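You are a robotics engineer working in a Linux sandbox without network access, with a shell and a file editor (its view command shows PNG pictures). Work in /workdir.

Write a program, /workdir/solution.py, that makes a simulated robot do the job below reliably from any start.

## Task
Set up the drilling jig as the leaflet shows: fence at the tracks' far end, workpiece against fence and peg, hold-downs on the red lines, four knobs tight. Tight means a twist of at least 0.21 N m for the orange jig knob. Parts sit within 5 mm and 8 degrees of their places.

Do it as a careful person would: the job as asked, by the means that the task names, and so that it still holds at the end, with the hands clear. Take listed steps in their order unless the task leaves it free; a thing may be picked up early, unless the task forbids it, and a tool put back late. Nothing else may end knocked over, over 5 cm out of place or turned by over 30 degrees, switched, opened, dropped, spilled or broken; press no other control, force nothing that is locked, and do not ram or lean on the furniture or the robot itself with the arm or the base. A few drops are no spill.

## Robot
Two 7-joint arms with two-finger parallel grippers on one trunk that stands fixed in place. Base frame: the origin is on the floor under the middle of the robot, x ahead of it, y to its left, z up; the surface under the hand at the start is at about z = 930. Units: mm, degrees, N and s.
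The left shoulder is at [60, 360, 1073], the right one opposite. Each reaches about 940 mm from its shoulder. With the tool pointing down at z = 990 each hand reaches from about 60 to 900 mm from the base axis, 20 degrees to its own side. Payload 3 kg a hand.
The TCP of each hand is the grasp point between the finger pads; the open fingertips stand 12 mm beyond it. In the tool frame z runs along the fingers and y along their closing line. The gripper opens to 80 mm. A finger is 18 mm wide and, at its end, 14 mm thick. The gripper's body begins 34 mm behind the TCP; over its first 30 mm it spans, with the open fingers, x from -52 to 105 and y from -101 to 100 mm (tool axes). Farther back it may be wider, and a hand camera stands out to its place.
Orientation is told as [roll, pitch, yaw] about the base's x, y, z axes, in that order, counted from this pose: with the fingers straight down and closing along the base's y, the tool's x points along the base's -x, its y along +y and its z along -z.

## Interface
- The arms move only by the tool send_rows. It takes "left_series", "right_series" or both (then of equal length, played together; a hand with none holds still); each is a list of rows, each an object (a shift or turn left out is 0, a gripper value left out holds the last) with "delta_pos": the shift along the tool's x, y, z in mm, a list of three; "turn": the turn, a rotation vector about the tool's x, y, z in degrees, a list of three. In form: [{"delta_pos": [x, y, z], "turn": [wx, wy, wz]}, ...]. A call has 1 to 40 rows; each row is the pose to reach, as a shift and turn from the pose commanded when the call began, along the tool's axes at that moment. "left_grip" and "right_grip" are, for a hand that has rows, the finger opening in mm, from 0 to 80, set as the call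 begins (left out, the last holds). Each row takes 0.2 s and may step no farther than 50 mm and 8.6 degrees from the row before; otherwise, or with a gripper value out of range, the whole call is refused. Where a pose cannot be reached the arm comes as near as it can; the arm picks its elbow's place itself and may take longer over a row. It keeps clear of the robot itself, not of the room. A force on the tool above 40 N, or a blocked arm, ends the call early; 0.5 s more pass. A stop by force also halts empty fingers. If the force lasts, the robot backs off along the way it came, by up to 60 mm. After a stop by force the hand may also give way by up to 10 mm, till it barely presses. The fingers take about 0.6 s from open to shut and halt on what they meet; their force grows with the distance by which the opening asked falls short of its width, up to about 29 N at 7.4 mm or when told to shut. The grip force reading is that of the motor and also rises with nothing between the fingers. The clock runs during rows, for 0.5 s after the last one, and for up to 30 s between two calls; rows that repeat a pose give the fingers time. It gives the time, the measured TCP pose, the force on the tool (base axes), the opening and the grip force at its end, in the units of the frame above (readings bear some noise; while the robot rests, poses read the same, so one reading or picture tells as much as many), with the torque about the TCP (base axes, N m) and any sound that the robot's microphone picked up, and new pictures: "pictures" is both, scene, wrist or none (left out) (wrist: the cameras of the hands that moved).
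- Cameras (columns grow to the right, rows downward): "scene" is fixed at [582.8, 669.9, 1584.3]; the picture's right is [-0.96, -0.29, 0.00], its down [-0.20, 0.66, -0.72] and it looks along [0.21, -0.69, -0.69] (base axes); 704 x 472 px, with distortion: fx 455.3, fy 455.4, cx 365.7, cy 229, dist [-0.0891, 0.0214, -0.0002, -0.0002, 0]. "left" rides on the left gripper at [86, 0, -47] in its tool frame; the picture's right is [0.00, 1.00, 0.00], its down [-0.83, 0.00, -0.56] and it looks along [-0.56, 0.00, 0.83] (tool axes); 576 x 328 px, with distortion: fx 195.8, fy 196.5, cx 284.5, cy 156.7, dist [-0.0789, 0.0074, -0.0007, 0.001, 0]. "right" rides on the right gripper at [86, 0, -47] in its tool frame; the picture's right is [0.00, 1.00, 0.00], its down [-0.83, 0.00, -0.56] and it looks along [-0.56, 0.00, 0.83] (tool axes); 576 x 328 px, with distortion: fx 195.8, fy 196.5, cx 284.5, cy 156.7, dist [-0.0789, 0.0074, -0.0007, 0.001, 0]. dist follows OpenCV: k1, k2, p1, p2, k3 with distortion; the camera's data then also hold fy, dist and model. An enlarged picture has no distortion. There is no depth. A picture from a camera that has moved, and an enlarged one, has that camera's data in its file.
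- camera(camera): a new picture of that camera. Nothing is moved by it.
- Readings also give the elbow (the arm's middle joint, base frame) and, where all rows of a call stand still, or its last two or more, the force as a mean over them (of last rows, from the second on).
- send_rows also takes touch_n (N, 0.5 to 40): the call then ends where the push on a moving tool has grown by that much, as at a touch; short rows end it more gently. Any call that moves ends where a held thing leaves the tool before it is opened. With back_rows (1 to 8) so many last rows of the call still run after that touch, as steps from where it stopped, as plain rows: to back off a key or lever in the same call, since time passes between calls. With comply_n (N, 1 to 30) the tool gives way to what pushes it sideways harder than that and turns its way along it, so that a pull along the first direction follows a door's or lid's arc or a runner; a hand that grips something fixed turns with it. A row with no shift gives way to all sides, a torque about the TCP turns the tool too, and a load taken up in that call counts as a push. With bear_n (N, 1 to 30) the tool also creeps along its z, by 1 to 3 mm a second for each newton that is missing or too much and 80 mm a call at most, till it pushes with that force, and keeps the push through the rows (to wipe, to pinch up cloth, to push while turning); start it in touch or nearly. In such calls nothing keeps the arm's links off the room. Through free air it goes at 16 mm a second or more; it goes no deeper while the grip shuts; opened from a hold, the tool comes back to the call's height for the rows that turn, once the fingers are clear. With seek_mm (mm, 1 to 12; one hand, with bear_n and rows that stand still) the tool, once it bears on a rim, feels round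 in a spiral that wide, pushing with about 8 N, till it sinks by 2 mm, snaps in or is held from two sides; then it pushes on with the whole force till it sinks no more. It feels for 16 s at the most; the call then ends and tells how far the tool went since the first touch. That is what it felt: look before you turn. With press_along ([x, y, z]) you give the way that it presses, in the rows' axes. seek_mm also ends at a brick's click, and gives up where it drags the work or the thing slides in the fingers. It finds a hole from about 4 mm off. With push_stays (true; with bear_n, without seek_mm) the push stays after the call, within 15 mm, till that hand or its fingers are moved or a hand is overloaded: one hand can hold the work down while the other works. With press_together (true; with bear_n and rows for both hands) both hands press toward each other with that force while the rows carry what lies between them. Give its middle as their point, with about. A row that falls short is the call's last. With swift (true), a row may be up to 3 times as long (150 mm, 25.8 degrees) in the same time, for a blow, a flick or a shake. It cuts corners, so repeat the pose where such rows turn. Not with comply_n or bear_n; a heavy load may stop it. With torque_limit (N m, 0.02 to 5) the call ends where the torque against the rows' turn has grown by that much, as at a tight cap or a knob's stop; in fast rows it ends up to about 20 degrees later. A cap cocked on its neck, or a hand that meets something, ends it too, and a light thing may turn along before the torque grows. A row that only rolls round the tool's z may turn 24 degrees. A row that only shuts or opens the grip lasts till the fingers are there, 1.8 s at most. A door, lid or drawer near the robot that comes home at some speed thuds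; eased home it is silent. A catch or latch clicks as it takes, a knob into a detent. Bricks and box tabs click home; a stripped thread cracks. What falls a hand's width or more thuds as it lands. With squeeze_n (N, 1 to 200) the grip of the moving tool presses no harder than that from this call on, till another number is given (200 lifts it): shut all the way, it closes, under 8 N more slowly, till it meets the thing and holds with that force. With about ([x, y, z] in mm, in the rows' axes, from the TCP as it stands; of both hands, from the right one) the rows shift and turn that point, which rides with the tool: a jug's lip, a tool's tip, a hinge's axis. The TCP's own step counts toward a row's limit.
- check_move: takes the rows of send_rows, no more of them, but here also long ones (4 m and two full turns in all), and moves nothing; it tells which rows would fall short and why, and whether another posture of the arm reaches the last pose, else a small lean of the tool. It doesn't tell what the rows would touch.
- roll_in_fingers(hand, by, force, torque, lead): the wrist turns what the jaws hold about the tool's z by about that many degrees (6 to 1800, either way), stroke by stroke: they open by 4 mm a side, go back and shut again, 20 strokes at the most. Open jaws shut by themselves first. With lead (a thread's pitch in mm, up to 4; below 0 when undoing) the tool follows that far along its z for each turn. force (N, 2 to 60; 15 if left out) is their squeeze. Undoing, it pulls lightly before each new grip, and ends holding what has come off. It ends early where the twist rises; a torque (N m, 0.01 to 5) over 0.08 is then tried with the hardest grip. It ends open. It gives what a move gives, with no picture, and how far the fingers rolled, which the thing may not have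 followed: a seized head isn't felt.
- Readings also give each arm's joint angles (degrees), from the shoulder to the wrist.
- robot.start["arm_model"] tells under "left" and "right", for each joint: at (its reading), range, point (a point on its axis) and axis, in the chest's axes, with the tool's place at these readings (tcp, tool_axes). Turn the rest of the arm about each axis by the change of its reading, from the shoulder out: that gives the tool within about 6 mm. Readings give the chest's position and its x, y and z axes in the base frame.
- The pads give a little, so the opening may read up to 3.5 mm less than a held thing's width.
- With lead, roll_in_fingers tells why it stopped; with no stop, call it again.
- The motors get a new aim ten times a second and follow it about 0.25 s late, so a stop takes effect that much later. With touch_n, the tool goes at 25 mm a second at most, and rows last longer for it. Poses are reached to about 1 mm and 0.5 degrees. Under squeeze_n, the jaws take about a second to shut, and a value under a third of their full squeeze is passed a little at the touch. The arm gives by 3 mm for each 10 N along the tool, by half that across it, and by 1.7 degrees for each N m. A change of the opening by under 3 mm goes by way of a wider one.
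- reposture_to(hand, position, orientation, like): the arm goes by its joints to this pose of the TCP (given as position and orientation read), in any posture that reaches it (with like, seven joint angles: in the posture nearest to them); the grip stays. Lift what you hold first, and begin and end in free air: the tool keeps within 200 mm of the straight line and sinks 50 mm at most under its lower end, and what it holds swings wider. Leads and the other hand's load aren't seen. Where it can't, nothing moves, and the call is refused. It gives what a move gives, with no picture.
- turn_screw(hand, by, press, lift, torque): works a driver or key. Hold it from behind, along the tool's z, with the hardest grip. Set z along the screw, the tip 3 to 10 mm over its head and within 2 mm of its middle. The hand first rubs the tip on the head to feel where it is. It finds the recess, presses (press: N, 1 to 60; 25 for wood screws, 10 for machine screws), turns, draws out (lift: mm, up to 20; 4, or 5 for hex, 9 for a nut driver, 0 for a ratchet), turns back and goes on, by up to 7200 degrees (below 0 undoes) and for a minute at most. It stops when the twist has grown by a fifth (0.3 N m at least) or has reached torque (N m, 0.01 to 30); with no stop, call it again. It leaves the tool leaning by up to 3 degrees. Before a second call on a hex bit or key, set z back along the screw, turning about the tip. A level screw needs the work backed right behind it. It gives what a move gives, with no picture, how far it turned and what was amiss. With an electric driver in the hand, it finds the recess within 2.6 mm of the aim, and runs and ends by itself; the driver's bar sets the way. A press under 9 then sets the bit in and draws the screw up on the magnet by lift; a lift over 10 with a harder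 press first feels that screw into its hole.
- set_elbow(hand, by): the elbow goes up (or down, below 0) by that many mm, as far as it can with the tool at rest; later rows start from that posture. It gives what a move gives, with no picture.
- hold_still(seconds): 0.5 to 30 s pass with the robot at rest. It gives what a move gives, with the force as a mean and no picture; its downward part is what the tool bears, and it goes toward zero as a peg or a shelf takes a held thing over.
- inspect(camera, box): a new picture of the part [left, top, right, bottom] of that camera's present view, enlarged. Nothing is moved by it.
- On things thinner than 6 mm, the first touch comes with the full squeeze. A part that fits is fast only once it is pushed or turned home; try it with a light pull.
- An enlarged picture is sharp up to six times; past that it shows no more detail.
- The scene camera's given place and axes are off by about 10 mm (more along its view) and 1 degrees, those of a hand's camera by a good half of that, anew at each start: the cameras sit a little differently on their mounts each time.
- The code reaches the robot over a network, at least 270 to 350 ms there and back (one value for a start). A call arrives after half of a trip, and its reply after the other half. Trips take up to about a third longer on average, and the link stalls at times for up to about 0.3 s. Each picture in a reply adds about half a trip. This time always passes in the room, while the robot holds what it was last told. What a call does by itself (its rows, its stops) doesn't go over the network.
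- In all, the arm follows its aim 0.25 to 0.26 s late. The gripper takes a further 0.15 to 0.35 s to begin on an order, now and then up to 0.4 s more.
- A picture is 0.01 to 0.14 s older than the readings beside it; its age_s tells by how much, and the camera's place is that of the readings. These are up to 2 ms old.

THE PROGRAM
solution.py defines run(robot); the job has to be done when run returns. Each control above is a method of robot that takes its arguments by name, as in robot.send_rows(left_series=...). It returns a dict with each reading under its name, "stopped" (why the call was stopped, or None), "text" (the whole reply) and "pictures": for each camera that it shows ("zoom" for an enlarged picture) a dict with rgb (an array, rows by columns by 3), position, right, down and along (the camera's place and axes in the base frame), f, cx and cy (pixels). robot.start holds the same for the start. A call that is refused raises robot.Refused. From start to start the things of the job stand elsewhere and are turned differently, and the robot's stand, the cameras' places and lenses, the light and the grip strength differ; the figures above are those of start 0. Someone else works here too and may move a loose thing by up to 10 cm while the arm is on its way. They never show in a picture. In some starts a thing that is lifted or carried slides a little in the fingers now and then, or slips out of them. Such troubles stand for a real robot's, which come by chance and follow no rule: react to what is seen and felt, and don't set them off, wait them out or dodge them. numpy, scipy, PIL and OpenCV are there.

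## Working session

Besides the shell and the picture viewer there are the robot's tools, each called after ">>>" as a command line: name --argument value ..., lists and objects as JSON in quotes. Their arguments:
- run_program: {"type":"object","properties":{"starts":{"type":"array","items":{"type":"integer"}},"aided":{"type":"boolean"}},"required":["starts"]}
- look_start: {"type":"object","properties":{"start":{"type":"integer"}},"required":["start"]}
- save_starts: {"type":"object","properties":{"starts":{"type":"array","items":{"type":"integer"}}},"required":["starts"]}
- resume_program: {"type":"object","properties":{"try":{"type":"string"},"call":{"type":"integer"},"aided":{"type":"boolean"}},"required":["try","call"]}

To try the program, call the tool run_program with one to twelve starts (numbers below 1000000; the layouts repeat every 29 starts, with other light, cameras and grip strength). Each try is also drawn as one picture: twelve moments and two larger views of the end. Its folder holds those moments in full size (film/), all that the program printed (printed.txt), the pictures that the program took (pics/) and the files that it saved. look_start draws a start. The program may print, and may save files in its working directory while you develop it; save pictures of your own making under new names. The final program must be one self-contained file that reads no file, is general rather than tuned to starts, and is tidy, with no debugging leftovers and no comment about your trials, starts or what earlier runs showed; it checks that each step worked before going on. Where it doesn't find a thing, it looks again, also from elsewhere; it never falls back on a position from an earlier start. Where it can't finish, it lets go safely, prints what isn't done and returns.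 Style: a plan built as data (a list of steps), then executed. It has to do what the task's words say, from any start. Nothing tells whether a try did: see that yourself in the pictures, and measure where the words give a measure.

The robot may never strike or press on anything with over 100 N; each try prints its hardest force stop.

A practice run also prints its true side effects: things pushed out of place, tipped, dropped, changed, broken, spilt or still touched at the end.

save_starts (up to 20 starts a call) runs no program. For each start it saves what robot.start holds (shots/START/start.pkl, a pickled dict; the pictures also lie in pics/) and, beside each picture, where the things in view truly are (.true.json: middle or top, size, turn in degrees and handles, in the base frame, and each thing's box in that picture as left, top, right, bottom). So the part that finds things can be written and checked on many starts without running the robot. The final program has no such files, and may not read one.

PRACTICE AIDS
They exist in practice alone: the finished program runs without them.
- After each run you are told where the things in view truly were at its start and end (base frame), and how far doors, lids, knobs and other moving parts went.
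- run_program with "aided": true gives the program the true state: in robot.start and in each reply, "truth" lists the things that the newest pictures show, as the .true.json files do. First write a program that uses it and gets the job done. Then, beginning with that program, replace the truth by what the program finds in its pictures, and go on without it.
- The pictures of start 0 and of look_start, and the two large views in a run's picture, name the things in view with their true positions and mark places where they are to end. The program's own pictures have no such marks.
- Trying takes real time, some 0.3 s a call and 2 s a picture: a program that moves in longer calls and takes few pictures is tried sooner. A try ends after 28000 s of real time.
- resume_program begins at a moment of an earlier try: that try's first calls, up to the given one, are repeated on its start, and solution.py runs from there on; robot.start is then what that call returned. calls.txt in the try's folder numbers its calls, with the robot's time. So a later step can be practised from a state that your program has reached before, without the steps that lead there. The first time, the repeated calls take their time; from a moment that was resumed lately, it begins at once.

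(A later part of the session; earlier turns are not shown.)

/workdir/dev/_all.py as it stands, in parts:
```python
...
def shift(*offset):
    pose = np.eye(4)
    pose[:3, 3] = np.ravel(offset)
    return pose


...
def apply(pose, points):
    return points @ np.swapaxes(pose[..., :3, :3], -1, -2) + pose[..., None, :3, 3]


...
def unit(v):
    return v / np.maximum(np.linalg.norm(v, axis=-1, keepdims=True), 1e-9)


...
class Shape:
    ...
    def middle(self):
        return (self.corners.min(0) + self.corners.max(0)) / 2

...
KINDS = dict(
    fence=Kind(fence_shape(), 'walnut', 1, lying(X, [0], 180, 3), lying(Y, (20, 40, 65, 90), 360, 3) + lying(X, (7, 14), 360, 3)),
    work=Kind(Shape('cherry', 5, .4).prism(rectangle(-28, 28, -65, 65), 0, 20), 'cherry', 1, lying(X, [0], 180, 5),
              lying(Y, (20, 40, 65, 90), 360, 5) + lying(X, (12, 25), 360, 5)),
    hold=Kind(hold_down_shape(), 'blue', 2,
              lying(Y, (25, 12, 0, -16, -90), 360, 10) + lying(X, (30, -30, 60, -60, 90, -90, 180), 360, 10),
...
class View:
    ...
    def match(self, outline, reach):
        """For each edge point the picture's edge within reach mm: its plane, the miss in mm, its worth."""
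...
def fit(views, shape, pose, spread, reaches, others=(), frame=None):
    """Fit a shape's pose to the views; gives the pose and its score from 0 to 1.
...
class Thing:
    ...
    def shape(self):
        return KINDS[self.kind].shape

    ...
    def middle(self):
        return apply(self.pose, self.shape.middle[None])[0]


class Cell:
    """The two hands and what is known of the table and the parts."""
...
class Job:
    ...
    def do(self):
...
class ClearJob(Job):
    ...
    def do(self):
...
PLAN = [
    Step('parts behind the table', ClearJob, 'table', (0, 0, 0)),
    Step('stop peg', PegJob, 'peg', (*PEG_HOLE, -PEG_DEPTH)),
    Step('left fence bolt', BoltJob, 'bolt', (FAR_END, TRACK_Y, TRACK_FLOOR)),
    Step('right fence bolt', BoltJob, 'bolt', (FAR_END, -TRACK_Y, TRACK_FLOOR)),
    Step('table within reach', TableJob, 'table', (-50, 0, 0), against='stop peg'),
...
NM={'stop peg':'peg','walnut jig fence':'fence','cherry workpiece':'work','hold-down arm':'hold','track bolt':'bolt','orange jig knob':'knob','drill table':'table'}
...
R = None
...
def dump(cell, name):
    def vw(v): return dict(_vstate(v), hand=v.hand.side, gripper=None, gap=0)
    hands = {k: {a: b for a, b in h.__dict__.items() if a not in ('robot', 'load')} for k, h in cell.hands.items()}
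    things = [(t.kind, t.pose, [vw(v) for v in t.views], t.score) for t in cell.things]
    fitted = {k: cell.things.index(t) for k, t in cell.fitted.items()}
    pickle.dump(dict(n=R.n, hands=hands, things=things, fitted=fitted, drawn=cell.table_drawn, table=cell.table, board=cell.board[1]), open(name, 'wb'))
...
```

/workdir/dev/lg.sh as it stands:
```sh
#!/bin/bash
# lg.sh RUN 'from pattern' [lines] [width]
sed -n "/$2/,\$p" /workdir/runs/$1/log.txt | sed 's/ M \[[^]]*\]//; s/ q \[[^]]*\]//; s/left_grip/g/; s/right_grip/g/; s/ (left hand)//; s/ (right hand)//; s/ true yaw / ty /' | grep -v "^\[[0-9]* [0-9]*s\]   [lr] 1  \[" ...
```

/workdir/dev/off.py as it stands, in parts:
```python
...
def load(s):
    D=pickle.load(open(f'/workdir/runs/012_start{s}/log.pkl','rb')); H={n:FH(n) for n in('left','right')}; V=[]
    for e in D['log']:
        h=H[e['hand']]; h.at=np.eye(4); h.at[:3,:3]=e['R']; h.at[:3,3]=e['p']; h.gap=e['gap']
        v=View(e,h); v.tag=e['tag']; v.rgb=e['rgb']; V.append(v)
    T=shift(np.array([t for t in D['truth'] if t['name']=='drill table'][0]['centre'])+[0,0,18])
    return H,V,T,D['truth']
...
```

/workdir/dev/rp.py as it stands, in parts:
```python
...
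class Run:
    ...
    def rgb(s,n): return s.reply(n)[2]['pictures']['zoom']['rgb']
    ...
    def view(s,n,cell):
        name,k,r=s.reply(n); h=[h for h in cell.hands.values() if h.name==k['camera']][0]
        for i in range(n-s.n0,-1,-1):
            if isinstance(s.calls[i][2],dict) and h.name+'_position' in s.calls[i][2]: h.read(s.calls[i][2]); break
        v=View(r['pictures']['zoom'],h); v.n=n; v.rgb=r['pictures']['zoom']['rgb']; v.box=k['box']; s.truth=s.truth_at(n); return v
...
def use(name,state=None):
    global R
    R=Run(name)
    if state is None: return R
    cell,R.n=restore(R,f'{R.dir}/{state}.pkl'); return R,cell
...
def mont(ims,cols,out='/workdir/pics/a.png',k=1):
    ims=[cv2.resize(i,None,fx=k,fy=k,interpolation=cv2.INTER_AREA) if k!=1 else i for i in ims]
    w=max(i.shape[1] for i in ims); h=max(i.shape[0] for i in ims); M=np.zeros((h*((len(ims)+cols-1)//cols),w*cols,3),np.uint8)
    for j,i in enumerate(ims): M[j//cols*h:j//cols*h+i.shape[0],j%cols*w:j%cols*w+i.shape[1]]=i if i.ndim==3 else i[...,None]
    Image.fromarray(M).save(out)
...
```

```bash
cd /workdir; F='^\[[0-9]* [0-9]*s\]   [lr] [0-9]'; echo 171; dev/lg.sh 027_start171 'STEP 14 ' 200 150 | grep -av "$F" | grep -a "PICK\|confirm\|load hold\|TROUBLE\|lower\|measure" | head -16;  echo 167; dev/lg.sh 027_start167 'STEP 14 ' 200 150 | grep -av "$F" | grep -a "PICK\|confirm\|load hold\|TROUBLE\|lower\|measure" | head -16
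```

```text
171
[751 1488s] measure True bolt 750 0.76 [730.6 -60.9 991.4] yaw 132.3 tilt 0.0 ERR [-0.4 -0.9 -0.6] ty 90.0 tilt 0 rel [  20.87 -100.32  -10.53]
[757 1501s] PICK hold right cost 1.5 lean 7>0 final True tcp [-24.    0.   28.8]
[760 1508s] confirm hold [ 792.  -340.5  943.2] yaw 15.0 tilt 6.9 ERR [-0.  -0.5  0.2] ty -165.0 tilt 6
[767 1520s] load hold slid [-0.  0.  0. -0. -0.  0.] [ 729.8  -49.5 1024. ] yaw 89.5 tilt 0.4 ERR [-0.2  0.5  8. ] ty -91.0 tilt 2
[772 1530s] lower left 7.0
[774 1531s] load hold slid [-0.  0.  0. -0.  0. -0.] [ 731.2  -52.  1019.7] yaw 89.9 tilt 0.2 ERR [ 0.2 -0.   6.7] ty -90.0 tilt 1
[779 1541s] lower left 7.2
[781 1543s] load hold slid [ 0.  0. -0. -0. -0. -0.] [ 730.6  -49.2 1018.3] yaw 89.4 tilt 0.2 ERR [-0.4 -0.2  7.3] ty -91.0 tilt 0
[786 1553s] lower left 7.3
[788 1555s] load hold slid [-0.  0. -0.  0.  0.  0.] [ 730.6  -54.5 1018.1] yaw 89.4 tilt 0.3 ERR [-0.4 -0.5  7.1] ty -91.0 tilt 0
[792 1563s] lower left 7.3
[794 1565s] load hold slid [-0.  0.  0.  0. -0. -0.] [ 731.5  -51.4 1018.2] yaw 89.7 tilt 0.5 ERR [-0.5  0.6  7.2] ty -90.0 tilt 0
[799 1575s] lower left 7.1
[801 1577s] load hold slid [ 0. -0.  0. -0.  0.  0.] [ 728.9  -52.4 1016.1] yaw 89.2 tilt 0.2 ERR [-0.1 -0.4  7.1] ty -91.0 tilt 0
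[805 1582s] lower left 20.6
[807 1584s] load hold slid [ 0.  0.  0. -0. -0.  0.] [ 732.5  -51.6 1018.3] yaw 89.4 tilt 0.4 ERR [-0.5  0.4  7.3] ty -91.0 tilt 1
167
[749 1436s] measure True bolt 748 0.75 [779.6 -11.9 991.6] yaw 21.9 tilt 0.0 ERR [-0.4 -0.9 -0.4] ty 90.0 tilt 0 rel [  19.38 -100.03  -10.5 ]
[756 1451s] PICK hold right cost 3.9 lean 15>10 final True tcp [-24.52   0.    28.75]
[759 1458s] confirm hold [ 618.8 -283.4  943.9] yaw -73.3 tilt 25.0 ERR [ 0.8 -0.4 -0.1] ty 107.0 tilt 25
[767 1473s] load hold slid [ 0. -0.  0. -0.  0. -0.] [ 779.7   -2.6 1024.6] yaw 90.0 tilt 0.1 ERR [ 0.7 -0.6  9.6] ty -89.0 tilt 5
[770 1480s] lower left 9.8
[772 1481s] load hold slid [-0.  0.  0. -0.  0.  0.] [ 778.5   -3.1 1020. ] yaw 90.0 tilt 0.4 ERR [ 0.5 -2.1  8. ] ty -89.0 tilt 3
[777 1491s] lower left 8.8
[779 1492s] load hold slid [ 0.  0. -0.  0. -0. -0.] [ 779.7   -1.8 1020. ] yaw 89.6 tilt 0.4 ERR [ 0.7 -1.8  8. ] ty -90.0 tilt 2
[784 1502s] lower left 8.7
[786 1503s] load hold slid [-0.  0. -0. -0.  0. -0.] [ 780.2   -4.2 1017.9] yaw 90.2 tilt 0.1 ERR [ 0.2 -2.2  7.9] ty -89.0 tilt 2
[791 1512s] lower left 8.8
[793 1514s] load hold slid [-0.  0.  0.  0. -0. -0.] [ 779.3   -3.  1018.5] yaw 89.9 tilt 0.2 ERR [ 0.3 -2.   8.5] ty -90.0 tilt 2
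[795 1520s] lower left 8.7
[797 1522s] load hold slid [ 0.  0.  0. -0.  0.  0.] [ 778.2   -1.  1017.6] yaw 89.8 tilt 0.7 ERR [ 0.2 -1.   7.6] ty -90.0 tilt 2
[802 1531s] lower left 8.3
[804 1533s] load hold slid [-0.  0.  0.  0.  0.  0.] [ 781.3   -2.9 1017.7] yaw 89.4 tilt 0.3 ERR [-0.7 -1.9  7.7] ty -91.0 tilt 1
```

```bash
cd /workdir; F='^\[[0-9]* [0-9]*s\]   [lr] [0-9]'; echo 161; dev/lg.sh 027_start161 'STEP 11 ' 700 150 | grep -av "$F" | grep -a "PICK\|relocate\|load bolt\|TROUBLE\|ASIDE\|PUSH\|STEP" | head -44
```

```text
161
[578 1157s] === STEP 11 right clamp bolt
[584 1173s] relocate True bolt 0.72 [666.1 510.2 938.4] yaw -87.1 tilt 101.0 ERR [ 0.1 -0.8  0.4] ty 3.0 tilt 101
[585 1173s] PICK bolt left cost 48.2 lean 51>50 final False tcp [-9.73  0.   24.63]
[595 1201s] load bolt slid [-0.04 -0.17 -0.12 -0.05  0.13 -0.76] [ 656.8  130.9 1018.1] yaw -61.2 tilt 0.5 ERR [-0.2 -0.1 -0.9] ty -151.0 tilt 1
[605 1217s] relocate True bolt 0.46 [ 657.1  130.  1002. ] yaw 9.8 tilt 0.0 ERR [ 0.1 -0.  -1. ] ty -150.0 tilt 0
[606 1217s] PICK bolt left cost 0.2 lean 0>0 final True tcp [ 0.  0. 39.]
[615 1232s] load bolt slid [-0.06  0.02  0.11  0.08  0.03 -4.54] [ 623.1   -9.9 1002.3] yaw -5.0 tilt 0.3 ERR [ 0.1 -0.9 -0.7] ty -160.0 tilt 0
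[621 1241s] load bolt slid [-0.08  0.02  0.09  0.07  0.03 -3.29] [623.9  -9.5 992.6] yaw -3.7 tilt 0.4 ERR [-0.1 -0.5 -0.4] ty -156.0 tilt 1
[628 1251s] load bolt slid [-0.08  0.05  0.07  0.08  0.05 -2.25] [621.8 -10.3 993.7] yaw -3.0 tilt 0.2 ERR [-0.2 -0.3 -0.3] ty -154.0 tilt 0
[635 1260s] load bolt slid [-0.04  0.05  0.04  0.07  0.02 -1.43] [622.4  -9.3 995. ] yaw -1.9 tilt 0.2 ERR [ 0.4 -0.3  0. ] ty -151.0 tilt 0
[639 1267s] load bolt slid [0.01 0.08 0.02 0.08 0.02 0.8 ] [622.6 -11.4 994.5] yaw 0.3 tilt 0.7 ERR [-0.4 -0.4 -0.5] ty -151.0 tilt 1
[643 1274s] load bolt slid [-0.02  0.09 -0.    0.1   0.03  0.99] [623.6  -5.5 994.5] yaw 0.8 tilt 0.8 ERR [-0.4 -0.5 -0.5] ty -151.0 tilt 1
[647 1281s] TROUBLE the bolt does not enter the track
[775 1600s] relocate False bolt 0.46 [ 657.7  128.8 1002.7] yaw 8.9 tilt 0.2 ERR [-0.3 -1.2 -0.3] ty -144.0 tilt 0
[775 1600s] TROUBLE the bolt is no longer where it lay
[895 1866s] relocate False bolt 0.50 [ 657.5  129.2 1002. ] yaw 59.5 tilt 0.5 ERR [-0.5 -0.8 -1. ] ty -144.0 tilt 0
[895 1866s] TROUBLE the bolt is no longer where it lay
[1013 2142s] relocate False bolt 0.79 [ 657.8  129.2 1002. ] yaw 124.4 tilt 0.0 ERR [-0.2 -0.8 -1. ] ty -144.0 tilt 0
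[1013 2142s] TROUBLE the bolt is no longer where it lay
[1144 2447s] relocate True bolt 0.62 [ 657.4  129.3 1002. ] yaw 124.1 tilt 0.0 ERR [-0.6 -0.7 -1. ] ty -144.0 tilt 0
[1145 2447s] PICK bolt left cost 7.7 lean 0>0 final True tcp [-0. -0. 39.]
[1155 2464s] load bolt slid [ 0.02 -0.07  0.04 -0.08  0.02  0.19] [ 622.6  -11.1 1003.9] yaw 179.6 tilt 0.1 ERR [ 0.6 -0.1 -0.1] ty -92.0 tilt 0
[1167 2484s] PUSH bolt [ 1.   -0.01 -0.  ] 110.3
[1178 2514s] === STEP 12 workpiece
[1184 2524s] relocate True work 0.75 [ 704.8 -119.5  952. ] yaw 90.1 tilt 0.0 ERR [-0.2 -0.5  0. ] ty 0.0 tilt 0
[1185 2524s] PICK work left cost 6.0 lean 0>0 final True tcp [ 0. 20. 16.]
[1206 2562s] PUSH work [ 1.   -0.01 -0.  ] 33.1
[1217 2582s] PUSH work [ 0.01  1.   -0.  ] 3.6
[1233 2619s] PUSH work [ 1.   -0.01 -0.  ] 0.6
[1245 2644s] === STEP 13 left hold-down
[1255 2677s] relocate True hold 0.89 [ 726.9 -335.9  938.2] yaw -30.0 tilt 15.7 ERR [-0.1 -0.9  1.2] ty 150.0 tilt 16
[1256 2677s] PICK hold right cost 14.1 lean 6>6 final False tcp [ 3.48  0.   28.75]
[1277 2727s] relocate True hold 0.87 [687.3  92.  985.4] yaw -90.3 tilt 15.5 ERR [ 0.3 -0.   0.4] ty 90.0 tilt 16
[1278 2727s] PICK hold left cost 1.1 lean 5>10 final True tcp [-10.52   0.    28.75]
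[1298 2762s] === STEP 14 right hold-down
[1308 2792s] relocate True hold 0.70 [ 842.5 -160.7  949.5] yaw 179.5 tilt 15.9 ERR [-0.5 -0.7  0.5] ty -1.0 tilt 16
[1308 2792s] PUSH hold [ 1.   -0.01  0.  ] 45.0
[1318 2848s] relocate True hold 0.74 [ 887.6 -159.2  950.3] yaw 179.2 tilt 16.0 ERR [-0.4 -0.2  1.3] ty -1.0 tilt 16
[1318 2848s] TROUBLE no hand gets at it
[1325 2872s] relocate True hold 0.73 [ 887.6 -159.1  950.2] yaw 179.1 tilt 16.1 ERR [-0.4 -0.1  1.2] ty -1.0 tilt 16
[1325 2872s] PUSH hold [ 1.   -0.01  0.  ] 30.0
[1336 2919s] relocate True hold 0.65 [ 916.4 -159.3  950.1] yaw 178.0 tilt 13.9 ERR [-0.6 -0.3  1.1] ty -2.0 tilt 16
[1337 2919s] PICK hold right cost 42.6 lean 44>46 final False tcp [-22.5   0.   28.4]
[1358 2957s] relocate True hold 0.62 [676.3  50.9 986.6] yaw 119.0 tilt 13.3 ERR [ 0.3 -1.1  1.6] ty -61.0 tilt 16
```

```bash
cd /workdir; grep -a "measure.*hold" runs/027_start161/log.txt | cut -c1-170; sed -n '/^\[647 /,/^\[780 /p' runs/027_start161/log.txt | grep -a "locate bolt" | awk '$6>0.35' | cut -c1-140 | head -12; cd dev; python3 rp.py 027_start161 3 605 609 615 775 895 1144
```

```text
[1298 2762s] measure True hold 1297 0.67 [780.5 180.2 993.9] yaw -90.7 tilt 0.0 ERR [-0.5 -0.8 -0.1] true yaw 89.0 tilt 0 rel [ 18.99 100.25  -0.  ]
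[1376 2989s] measure True hold 1375 0.72 [780.5  -1.7 993.9] yaw 88.4 tilt 0.0 ERR [-0.5  0.3 -0.1] true yaw -91.0 tilt 0 rel [ 20.85 -99.82   0.  ]
[775 1600s] locate bolt [775] 0.50 [ 657.5  129.2 1002. ] yaw 59.5 tilt 0.5 ERR [-0.5 -0.8 -1. ] true yaw -144.0 tilt 0
```

View /workdir/pics/a.png

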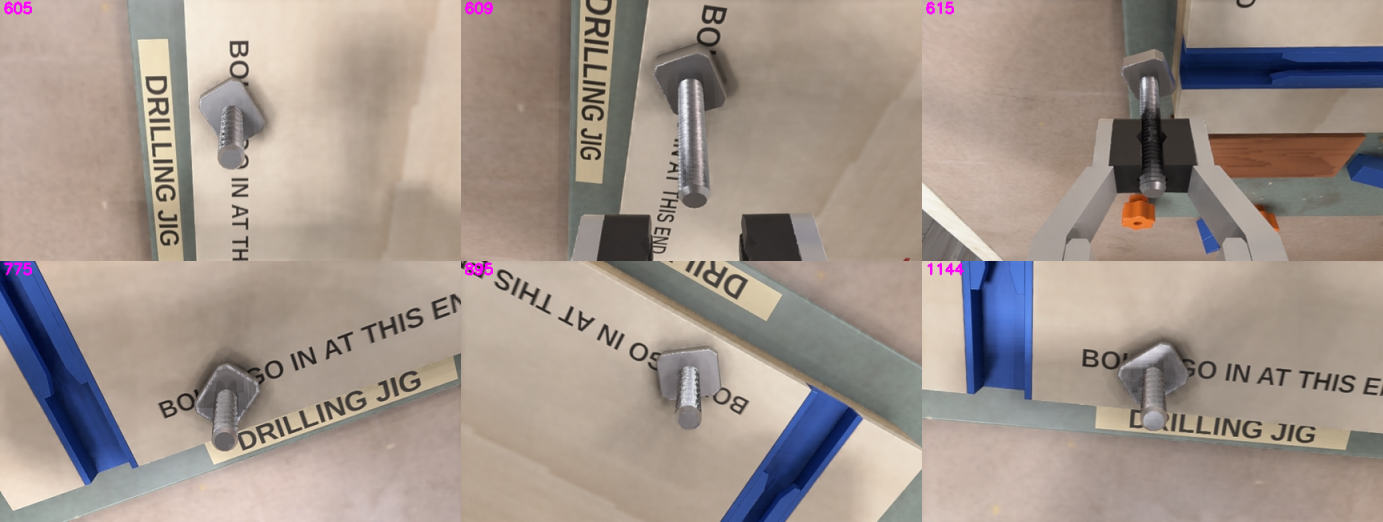

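```bash
cd /workdir/dev; cat > t36.py <<'E'
"""bolt locate: yaw errors in the logs"""
import re,glob,numpy as np
n=0;bad=[]
for f in sorted(glob.glob('/workdir/runs/02[3-7]_*/log.txt')):
    for l in open(f,errors='ignore'):
        m=re.match(r'\[(\d+) \d+s\] (relocate True bolt|confirm bolt|load bolt slid \[.*?\]) ?([\d.]*) \[(.*?)\] yaw (\S+) tilt (\S+) ERR \[(.*?)\] true yaw (\S+) tilt (\S+)',l)
        if m and float(m[9])<5 and float(m[6])<5 and np.linalg.norm(np.array(m[7].split(),float))<5:
            e=(float(m[5])-float(m[8])-90+90)%180-90; n+=1
            if abs(e)>8: bad.append((f.split('/')[-2][1:3]+'_'+f.split('/')[-2][9:],m[1],m[2][:4],m[3],round(e)))
print(n,len(bad),bad)
E
python3 t36.py; python3 - <<'E'
import sys; sys.path.insert(0,'/workdir/dev')
from rp import *
mont([Run('027_start171').rgb(767),Run('027_start167').rgb(767)],2)
E
```

```text
648 8 [('27_161', '605', 'relo', '0.46', 70), ('27_161', '609', 'conf', '', 69), ('27_161', '615', 'load', '', 65), ('27_161', '621', 'load', '', 62), ('27_161', '628', 'load', '', 61), ('27_161', '635', 'load', '', 59), ('27_161', '639', 'load', '', 61), ('27_161', '643', 'load', '', 62)]
```

View /workdir/pics/a.png

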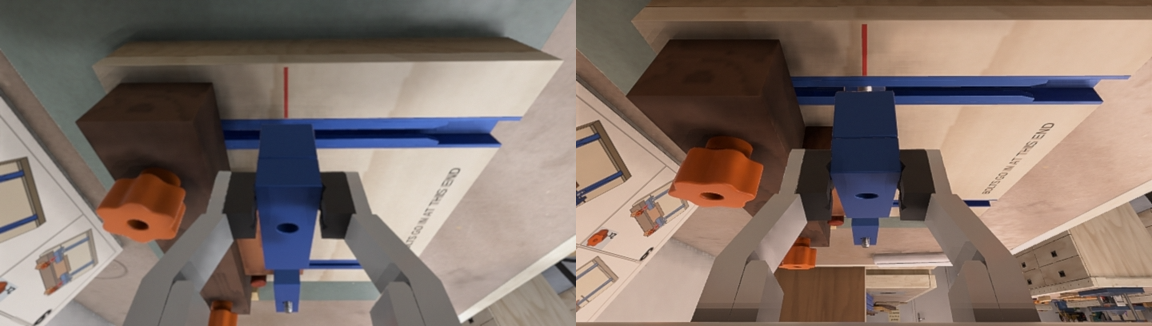

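```bash
cd /workdir/dev; cat > t37.py <<'E'
"""record all check_load inputs of the hold steps by replay"""
import rp,sys,time
from rp import *
class Stop(Exception): pass
out=[]
orig=Cell.check_load
def cl(c,h):
    before=h.held.copy(); orig(c,h)
    tr=[t for t in rp.R.truth if NM.get(t['name'])==h.load.kind]
    m=apply(h.at@before,h.load.shape.middle[None])[0]
    t=min(tr,key=lambda t:np.linalg.norm(m-t['centre'])) if tr else None
    out.append(dict(run=run,n=rp.R.n,kind=h.load.kind,before=before,after=h.held.copy(),true=t,k=k))
Cell.check_load=cl
for spec in sys.argv[2:]:
    run,k=spec.split(':'); k=int(k)
    r,cell=use(run,f'state{k}'); r.quiet=True
    try: PLAN[k].job(cell,PLAN[k]).do()
    except Exception as e: print(spec,type(e).__name__,e)
pickle.dump(out,open(sys.argv[1],'wb')); print(len(out))
E
(python3 t37.py /tmp/l1.pkl 027_start171:14 027_start167:14 027_start161:13 027_start170:14 027_start151:14 027_start154:14 027_start147:14 027_start147:13 027_start167:6 027_start171:6 027_start171:12 027_start167:12 > /tmp/o1 2>&1 &); python3 t37.py /tmp/l2.pkl 027_start171:13 027_start167:13 027_start168:13 027_start168:14 027_start171:1 027_start167:1 027_start171:2 027_start167:2 027_start171:3 027_start167:3 027_start171:10 027_start167:11 027_start171:15 027_start167:16; sleep 20; cat /tmp/o1
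cat > t38.py <<'E'
import rp,sys,time
from rp import *
D=sum((pickle.load(open(f,'rb')) for f in ('/tmp/l1.pkl','/tmp/l2.pkl')),[]); runs={}; seen=set()
for d in D:
    key=(d['run'],d['k'])
    if sum(s==key for s in seen)>0 and False: continue
    cnt=runs.setdefault(key,[0]); cnt[0]+=1
    if cnt[0]>2 or d['true'] is None: continue
    r,cell=use(d['run'],f"state{d['k']}"); r.quiet=True; view=r.view(d['n'],cell); hand=view.hand; shape=KINDS[d['kind']].shape
    pose=hand.at@d['before']; closing, frame = hand.at[:3, 1], hand.at.copy()
    frame[:3, 2] = unit(pose[:3, 2] - closing * (pose[:3, 2] @ closing) + .01 * frame[:3, 2]); frame[:3, 0] = np.cross(closing, frame[:3, 2])
    spin, reaches = 10 if d['kind'] == 'bolt' else .1, (6, 4, 3, 2, 1.2, .8, .7, .7)
    e=lambda p:(apply(p,shape.middle[None])[0]-d['true']['centre']).round(1)
    firm,s0=fit([view], shape, pose, (.15, .15, .15, .15, .3, spin), reaches[3:], frame=frame)
    o=f"{d['run'][9:]}:{d['n']} {d['kind']} was {e(hand.at@d['after'])} firm {s0:.2f} |"
    for dz in (0,-4,-8,-12):
        p,s=fit([view],shape,shift(dz*Z)@pose,(4,.3,4,.3,.5,spin),reaches[dz!=0 and 2:],frame=shift(dz*Z)@frame); o+=f' {s:.2f} {np.linalg.norm(e(p)):.1f};'
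    print(o)
E
python3 t38.py
```

```text
18
027_start171:14 Trouble the hold does not go down into its place
027_start167:14 Trouble the hold does not go down into its place
35
171:767 hold was [-0.2  0.5  8. ] firm 0.24 | 0.28 6.2; 0.48 1.8; 0.54 1.0; 0.46 1.4;
171:774 hold was [ 0.2 -0.   6.7] firm 0.24 | 0.26 4.8; 0.69 0.8; 0.69 0.9; 0.32 3.6;
167:767 hold was [ 0.7 -0.6  9.6] firm 0.32 | 0.36 9.5; 0.44 4.0; 0.45 2.2; 0.33 3.3;
167:772 hold was [ 0.5 -2.1  8. ] firm 0.28 | 0.33 8.1; 0.46 2.0; 0.48 0.6; 0.38 3.9;
161:1267 hold was [-0.8 -0.8  0.2] firm 0.84 | 0.86 1.3; 0.86 1.3; 0.51 6.1; 0.10 9.6;
161:1289 hold was [ 0.5  0.2 -0.1] firm 0.70 | 0.77 0.6; 0.31 3.7; 0.27 8.6; 0.35 11.5;
170:694 hold was [-0.5 -0.1  1. ] firm 0.68 | 0.75 1.2; 0.75 1.2; 0.70 1.1; 0.17 9.6;
151:701 hold was [ 0.2 -0.5  1.3] firm 0.69 | 0.70 0.9; 0.70 0.9; 0.12 5.0; 0.14 10.1;
154:929 hold was [0.5 0.2 0.8] firm 0.20 | 0.27 4.6; 0.19 1.8; 0.29 4.8; 0.20 10.9;
147:732 hold was [-0.7  1.   0.3] firm 0.68 | 0.71 1.1; 0.41 1.6; 0.24 7.5; 0.34 10.7;
147:703 hold was [0.3 0.1 0.1] firm 0.75 | 0.79 0.8; 0.79 0.7; 0.08 5.6; 0.12 11.8;
167:319 fence was [-0.7  0.4  0.4] firm 0.64 | 0.70 1.4; 0.10 2.7; 0.07 7.9; 0.07 11.3;
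171:283 fence was [0.1 0.7 0.2] firm 0.68 | 0.73 1.0; 0.73 1.0; 0.73 1.0; 0.04 9.5;
171:650 work was [ 0.6 -0.2  1. ] firm 0.46 | 0.76 1.2; 0.76 1.2; 0.59 0.9; 0.08 10.4;
167:641 work was [0.4 0.8 0.2] firm 0.81 | 0.76 3.4; 0.70 3.9; 0.13 7.0; 0.15 11.6;
171:711 hold was [-0.4  0.7  0.2] firm 0.78 | 0.82 0.6; 0.82 0.7; 0.34 3.9; 0.09 9.3;
171:735 hold was [ 0.  -0.1 -0.5] firm 0.68 | 0.82 0.8; 0.25 3.8; 0.29 7.9; 0.32 11.5;
167:709 hold was [0.3 0.6 0.2] firm 0.80 | 0.81 0.9; 0.42 2.5; 0.28 6.8; 0.32 11.5;
167:734 hold was [ 0.2 -0.   0.7] firm 0.81 | 0.81 0.8; 0.75 0.7; 0.32 7.2; 0.32 10.9;
168:842 hold was [ 0.3  0.  -0.5] firm 0.78 | 0.84 0.2; 0.53 4.1; 0.40 4.7; 0.09 10.6;
168:866 hold was [-0.5 -0.8  0.5] firm 0.58 | 0.70 1.1; 0.28 2.2; 0.25 7.2; 0.23 10.1;
168:899 hold was [0.1 0.5 1.1] firm 0.74 | 0.74 1.2; 0.35 1.4; 0.28 8.2; 0.27 11.5;
171:162 peg was [ 0.3 -0.1  0.6] firm 0.77 | 0.69 1.2; 0.45 2.2; 0.43 7.5; 0.44 11.2;
167:172 peg was [-0.  -0.1 -0. ] firm 0.83 | 0.83 0.3; 0.82 0.6; 0.54 7.9; 0.53 12.8;
171:190 bolt was [-0.2  0.3 -0.2] firm 0.67 | 0.77 1.1; 0.44 4.0; 0.37 8.6; 0.35 11.5;
167:198 bolt was [ 0.5  0.2 -0.2] firm 0.76 | 0.80 0.6; 0.35 4.3; 0.36 8.4; 0.35 13.1;
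171:230 bolt was [ 0.1 -0.3 -0.2] firm 0.66 | 0.76 1.0; 0.39 3.5; 0.41 8.7; 0.41 12.3;
167:241 bolt was [ 0.6 -0.2  0.5] firm 0.82 | 0.82 0.8; 0.49 3.5; 0.43 7.1; 0.46 11.5;
171:551 bolt was [ 0.8 -0.4 -0. ] firm 0.71 | 0.75 1.3; 0.49 8.1; 0.45 10.3; 0.37 11.2;
167:604 bolt was [-0.2 -0.3 -0.6] firm 0.72 | 0.76 0.2; 0.40 4.5; 0.40 9.5; 0.33 12.8;
171:899 knob was [-0.1 -0.1  0.1] firm 0.50 | 0.51 0.3; 0.18 6.9; 0.24 7.1; 0.20 10.1;
167:989 knob was [0.2 0.4 0.7] firm 0.26 | 0.62 0.8; 0.62 0.8; 0.21 7.0; 0.25 6.7;
167:1012 knob was [-0.5  0.2 -0.8] firm 0.78 | 0.79 0.8; 0.19 4.8; 0.17 7.7; 0.25 12.7;
```

```bash
cd /workdir && ls && wc -l src/* && cat dev/ed.py && cat dev/build.py
```

```text
dev
pics
runs
shots
solution.py
src
src_022
src_023
src_024
src_025
src_027
start0
   187 src/a_geometry.py
   108 src/b_parts.py
   307 src/c_vision.py
   104 src/d_room.py
   231 src/e_hand.py
   310 src/f_cell.py
   159 src/g_plan.py
   242 src/h_skills.py
   387 src/i_jobs.py
    97 src/j_run.py
  2132 total
def sub(f,a,b,n=1):
    f='/workdir/'+f; s=open(f).read(); assert s.count(a)>=1,(f,a); assert n==0 or s.count(a)==n,(f,a,s.count(a)); open(f,'w').write(s.replace(a,b))
def cut(f,a,b,new):
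    f='/workdir/'+f; s=open(f).read(); i=s.index(a); j=s.index(b,i) if b else len(s); open(f,'w').write(s[:i]+new+s[j:])
A,B,C,D,E,F,G,H,I,J=['src/'+x+'.py' for x in('a_geometry','b_parts','c_vision','d_room','e_hand','f_cell','g_plan','h_skills','i_jobs','j_run')]
import sys,glob
s=''.join(open(f).read() for f in sorted(glob.glob('/workdir/src/[a-z]_*.py')))
if len(sys.argv)>1:
    s+=open('/workdir/dev/hooks.py').read()+'\n'+open(f'/workdir/dev/tails/{sys.argv[1]}.py').read()
    for kv in sys.argv[2:]: s+='\n'+kv+'\n'
compile(s,'solution.py','exec'); open('/workdir/solution.py','w').write(s); print(len(s.splitlines()),'lines')
```

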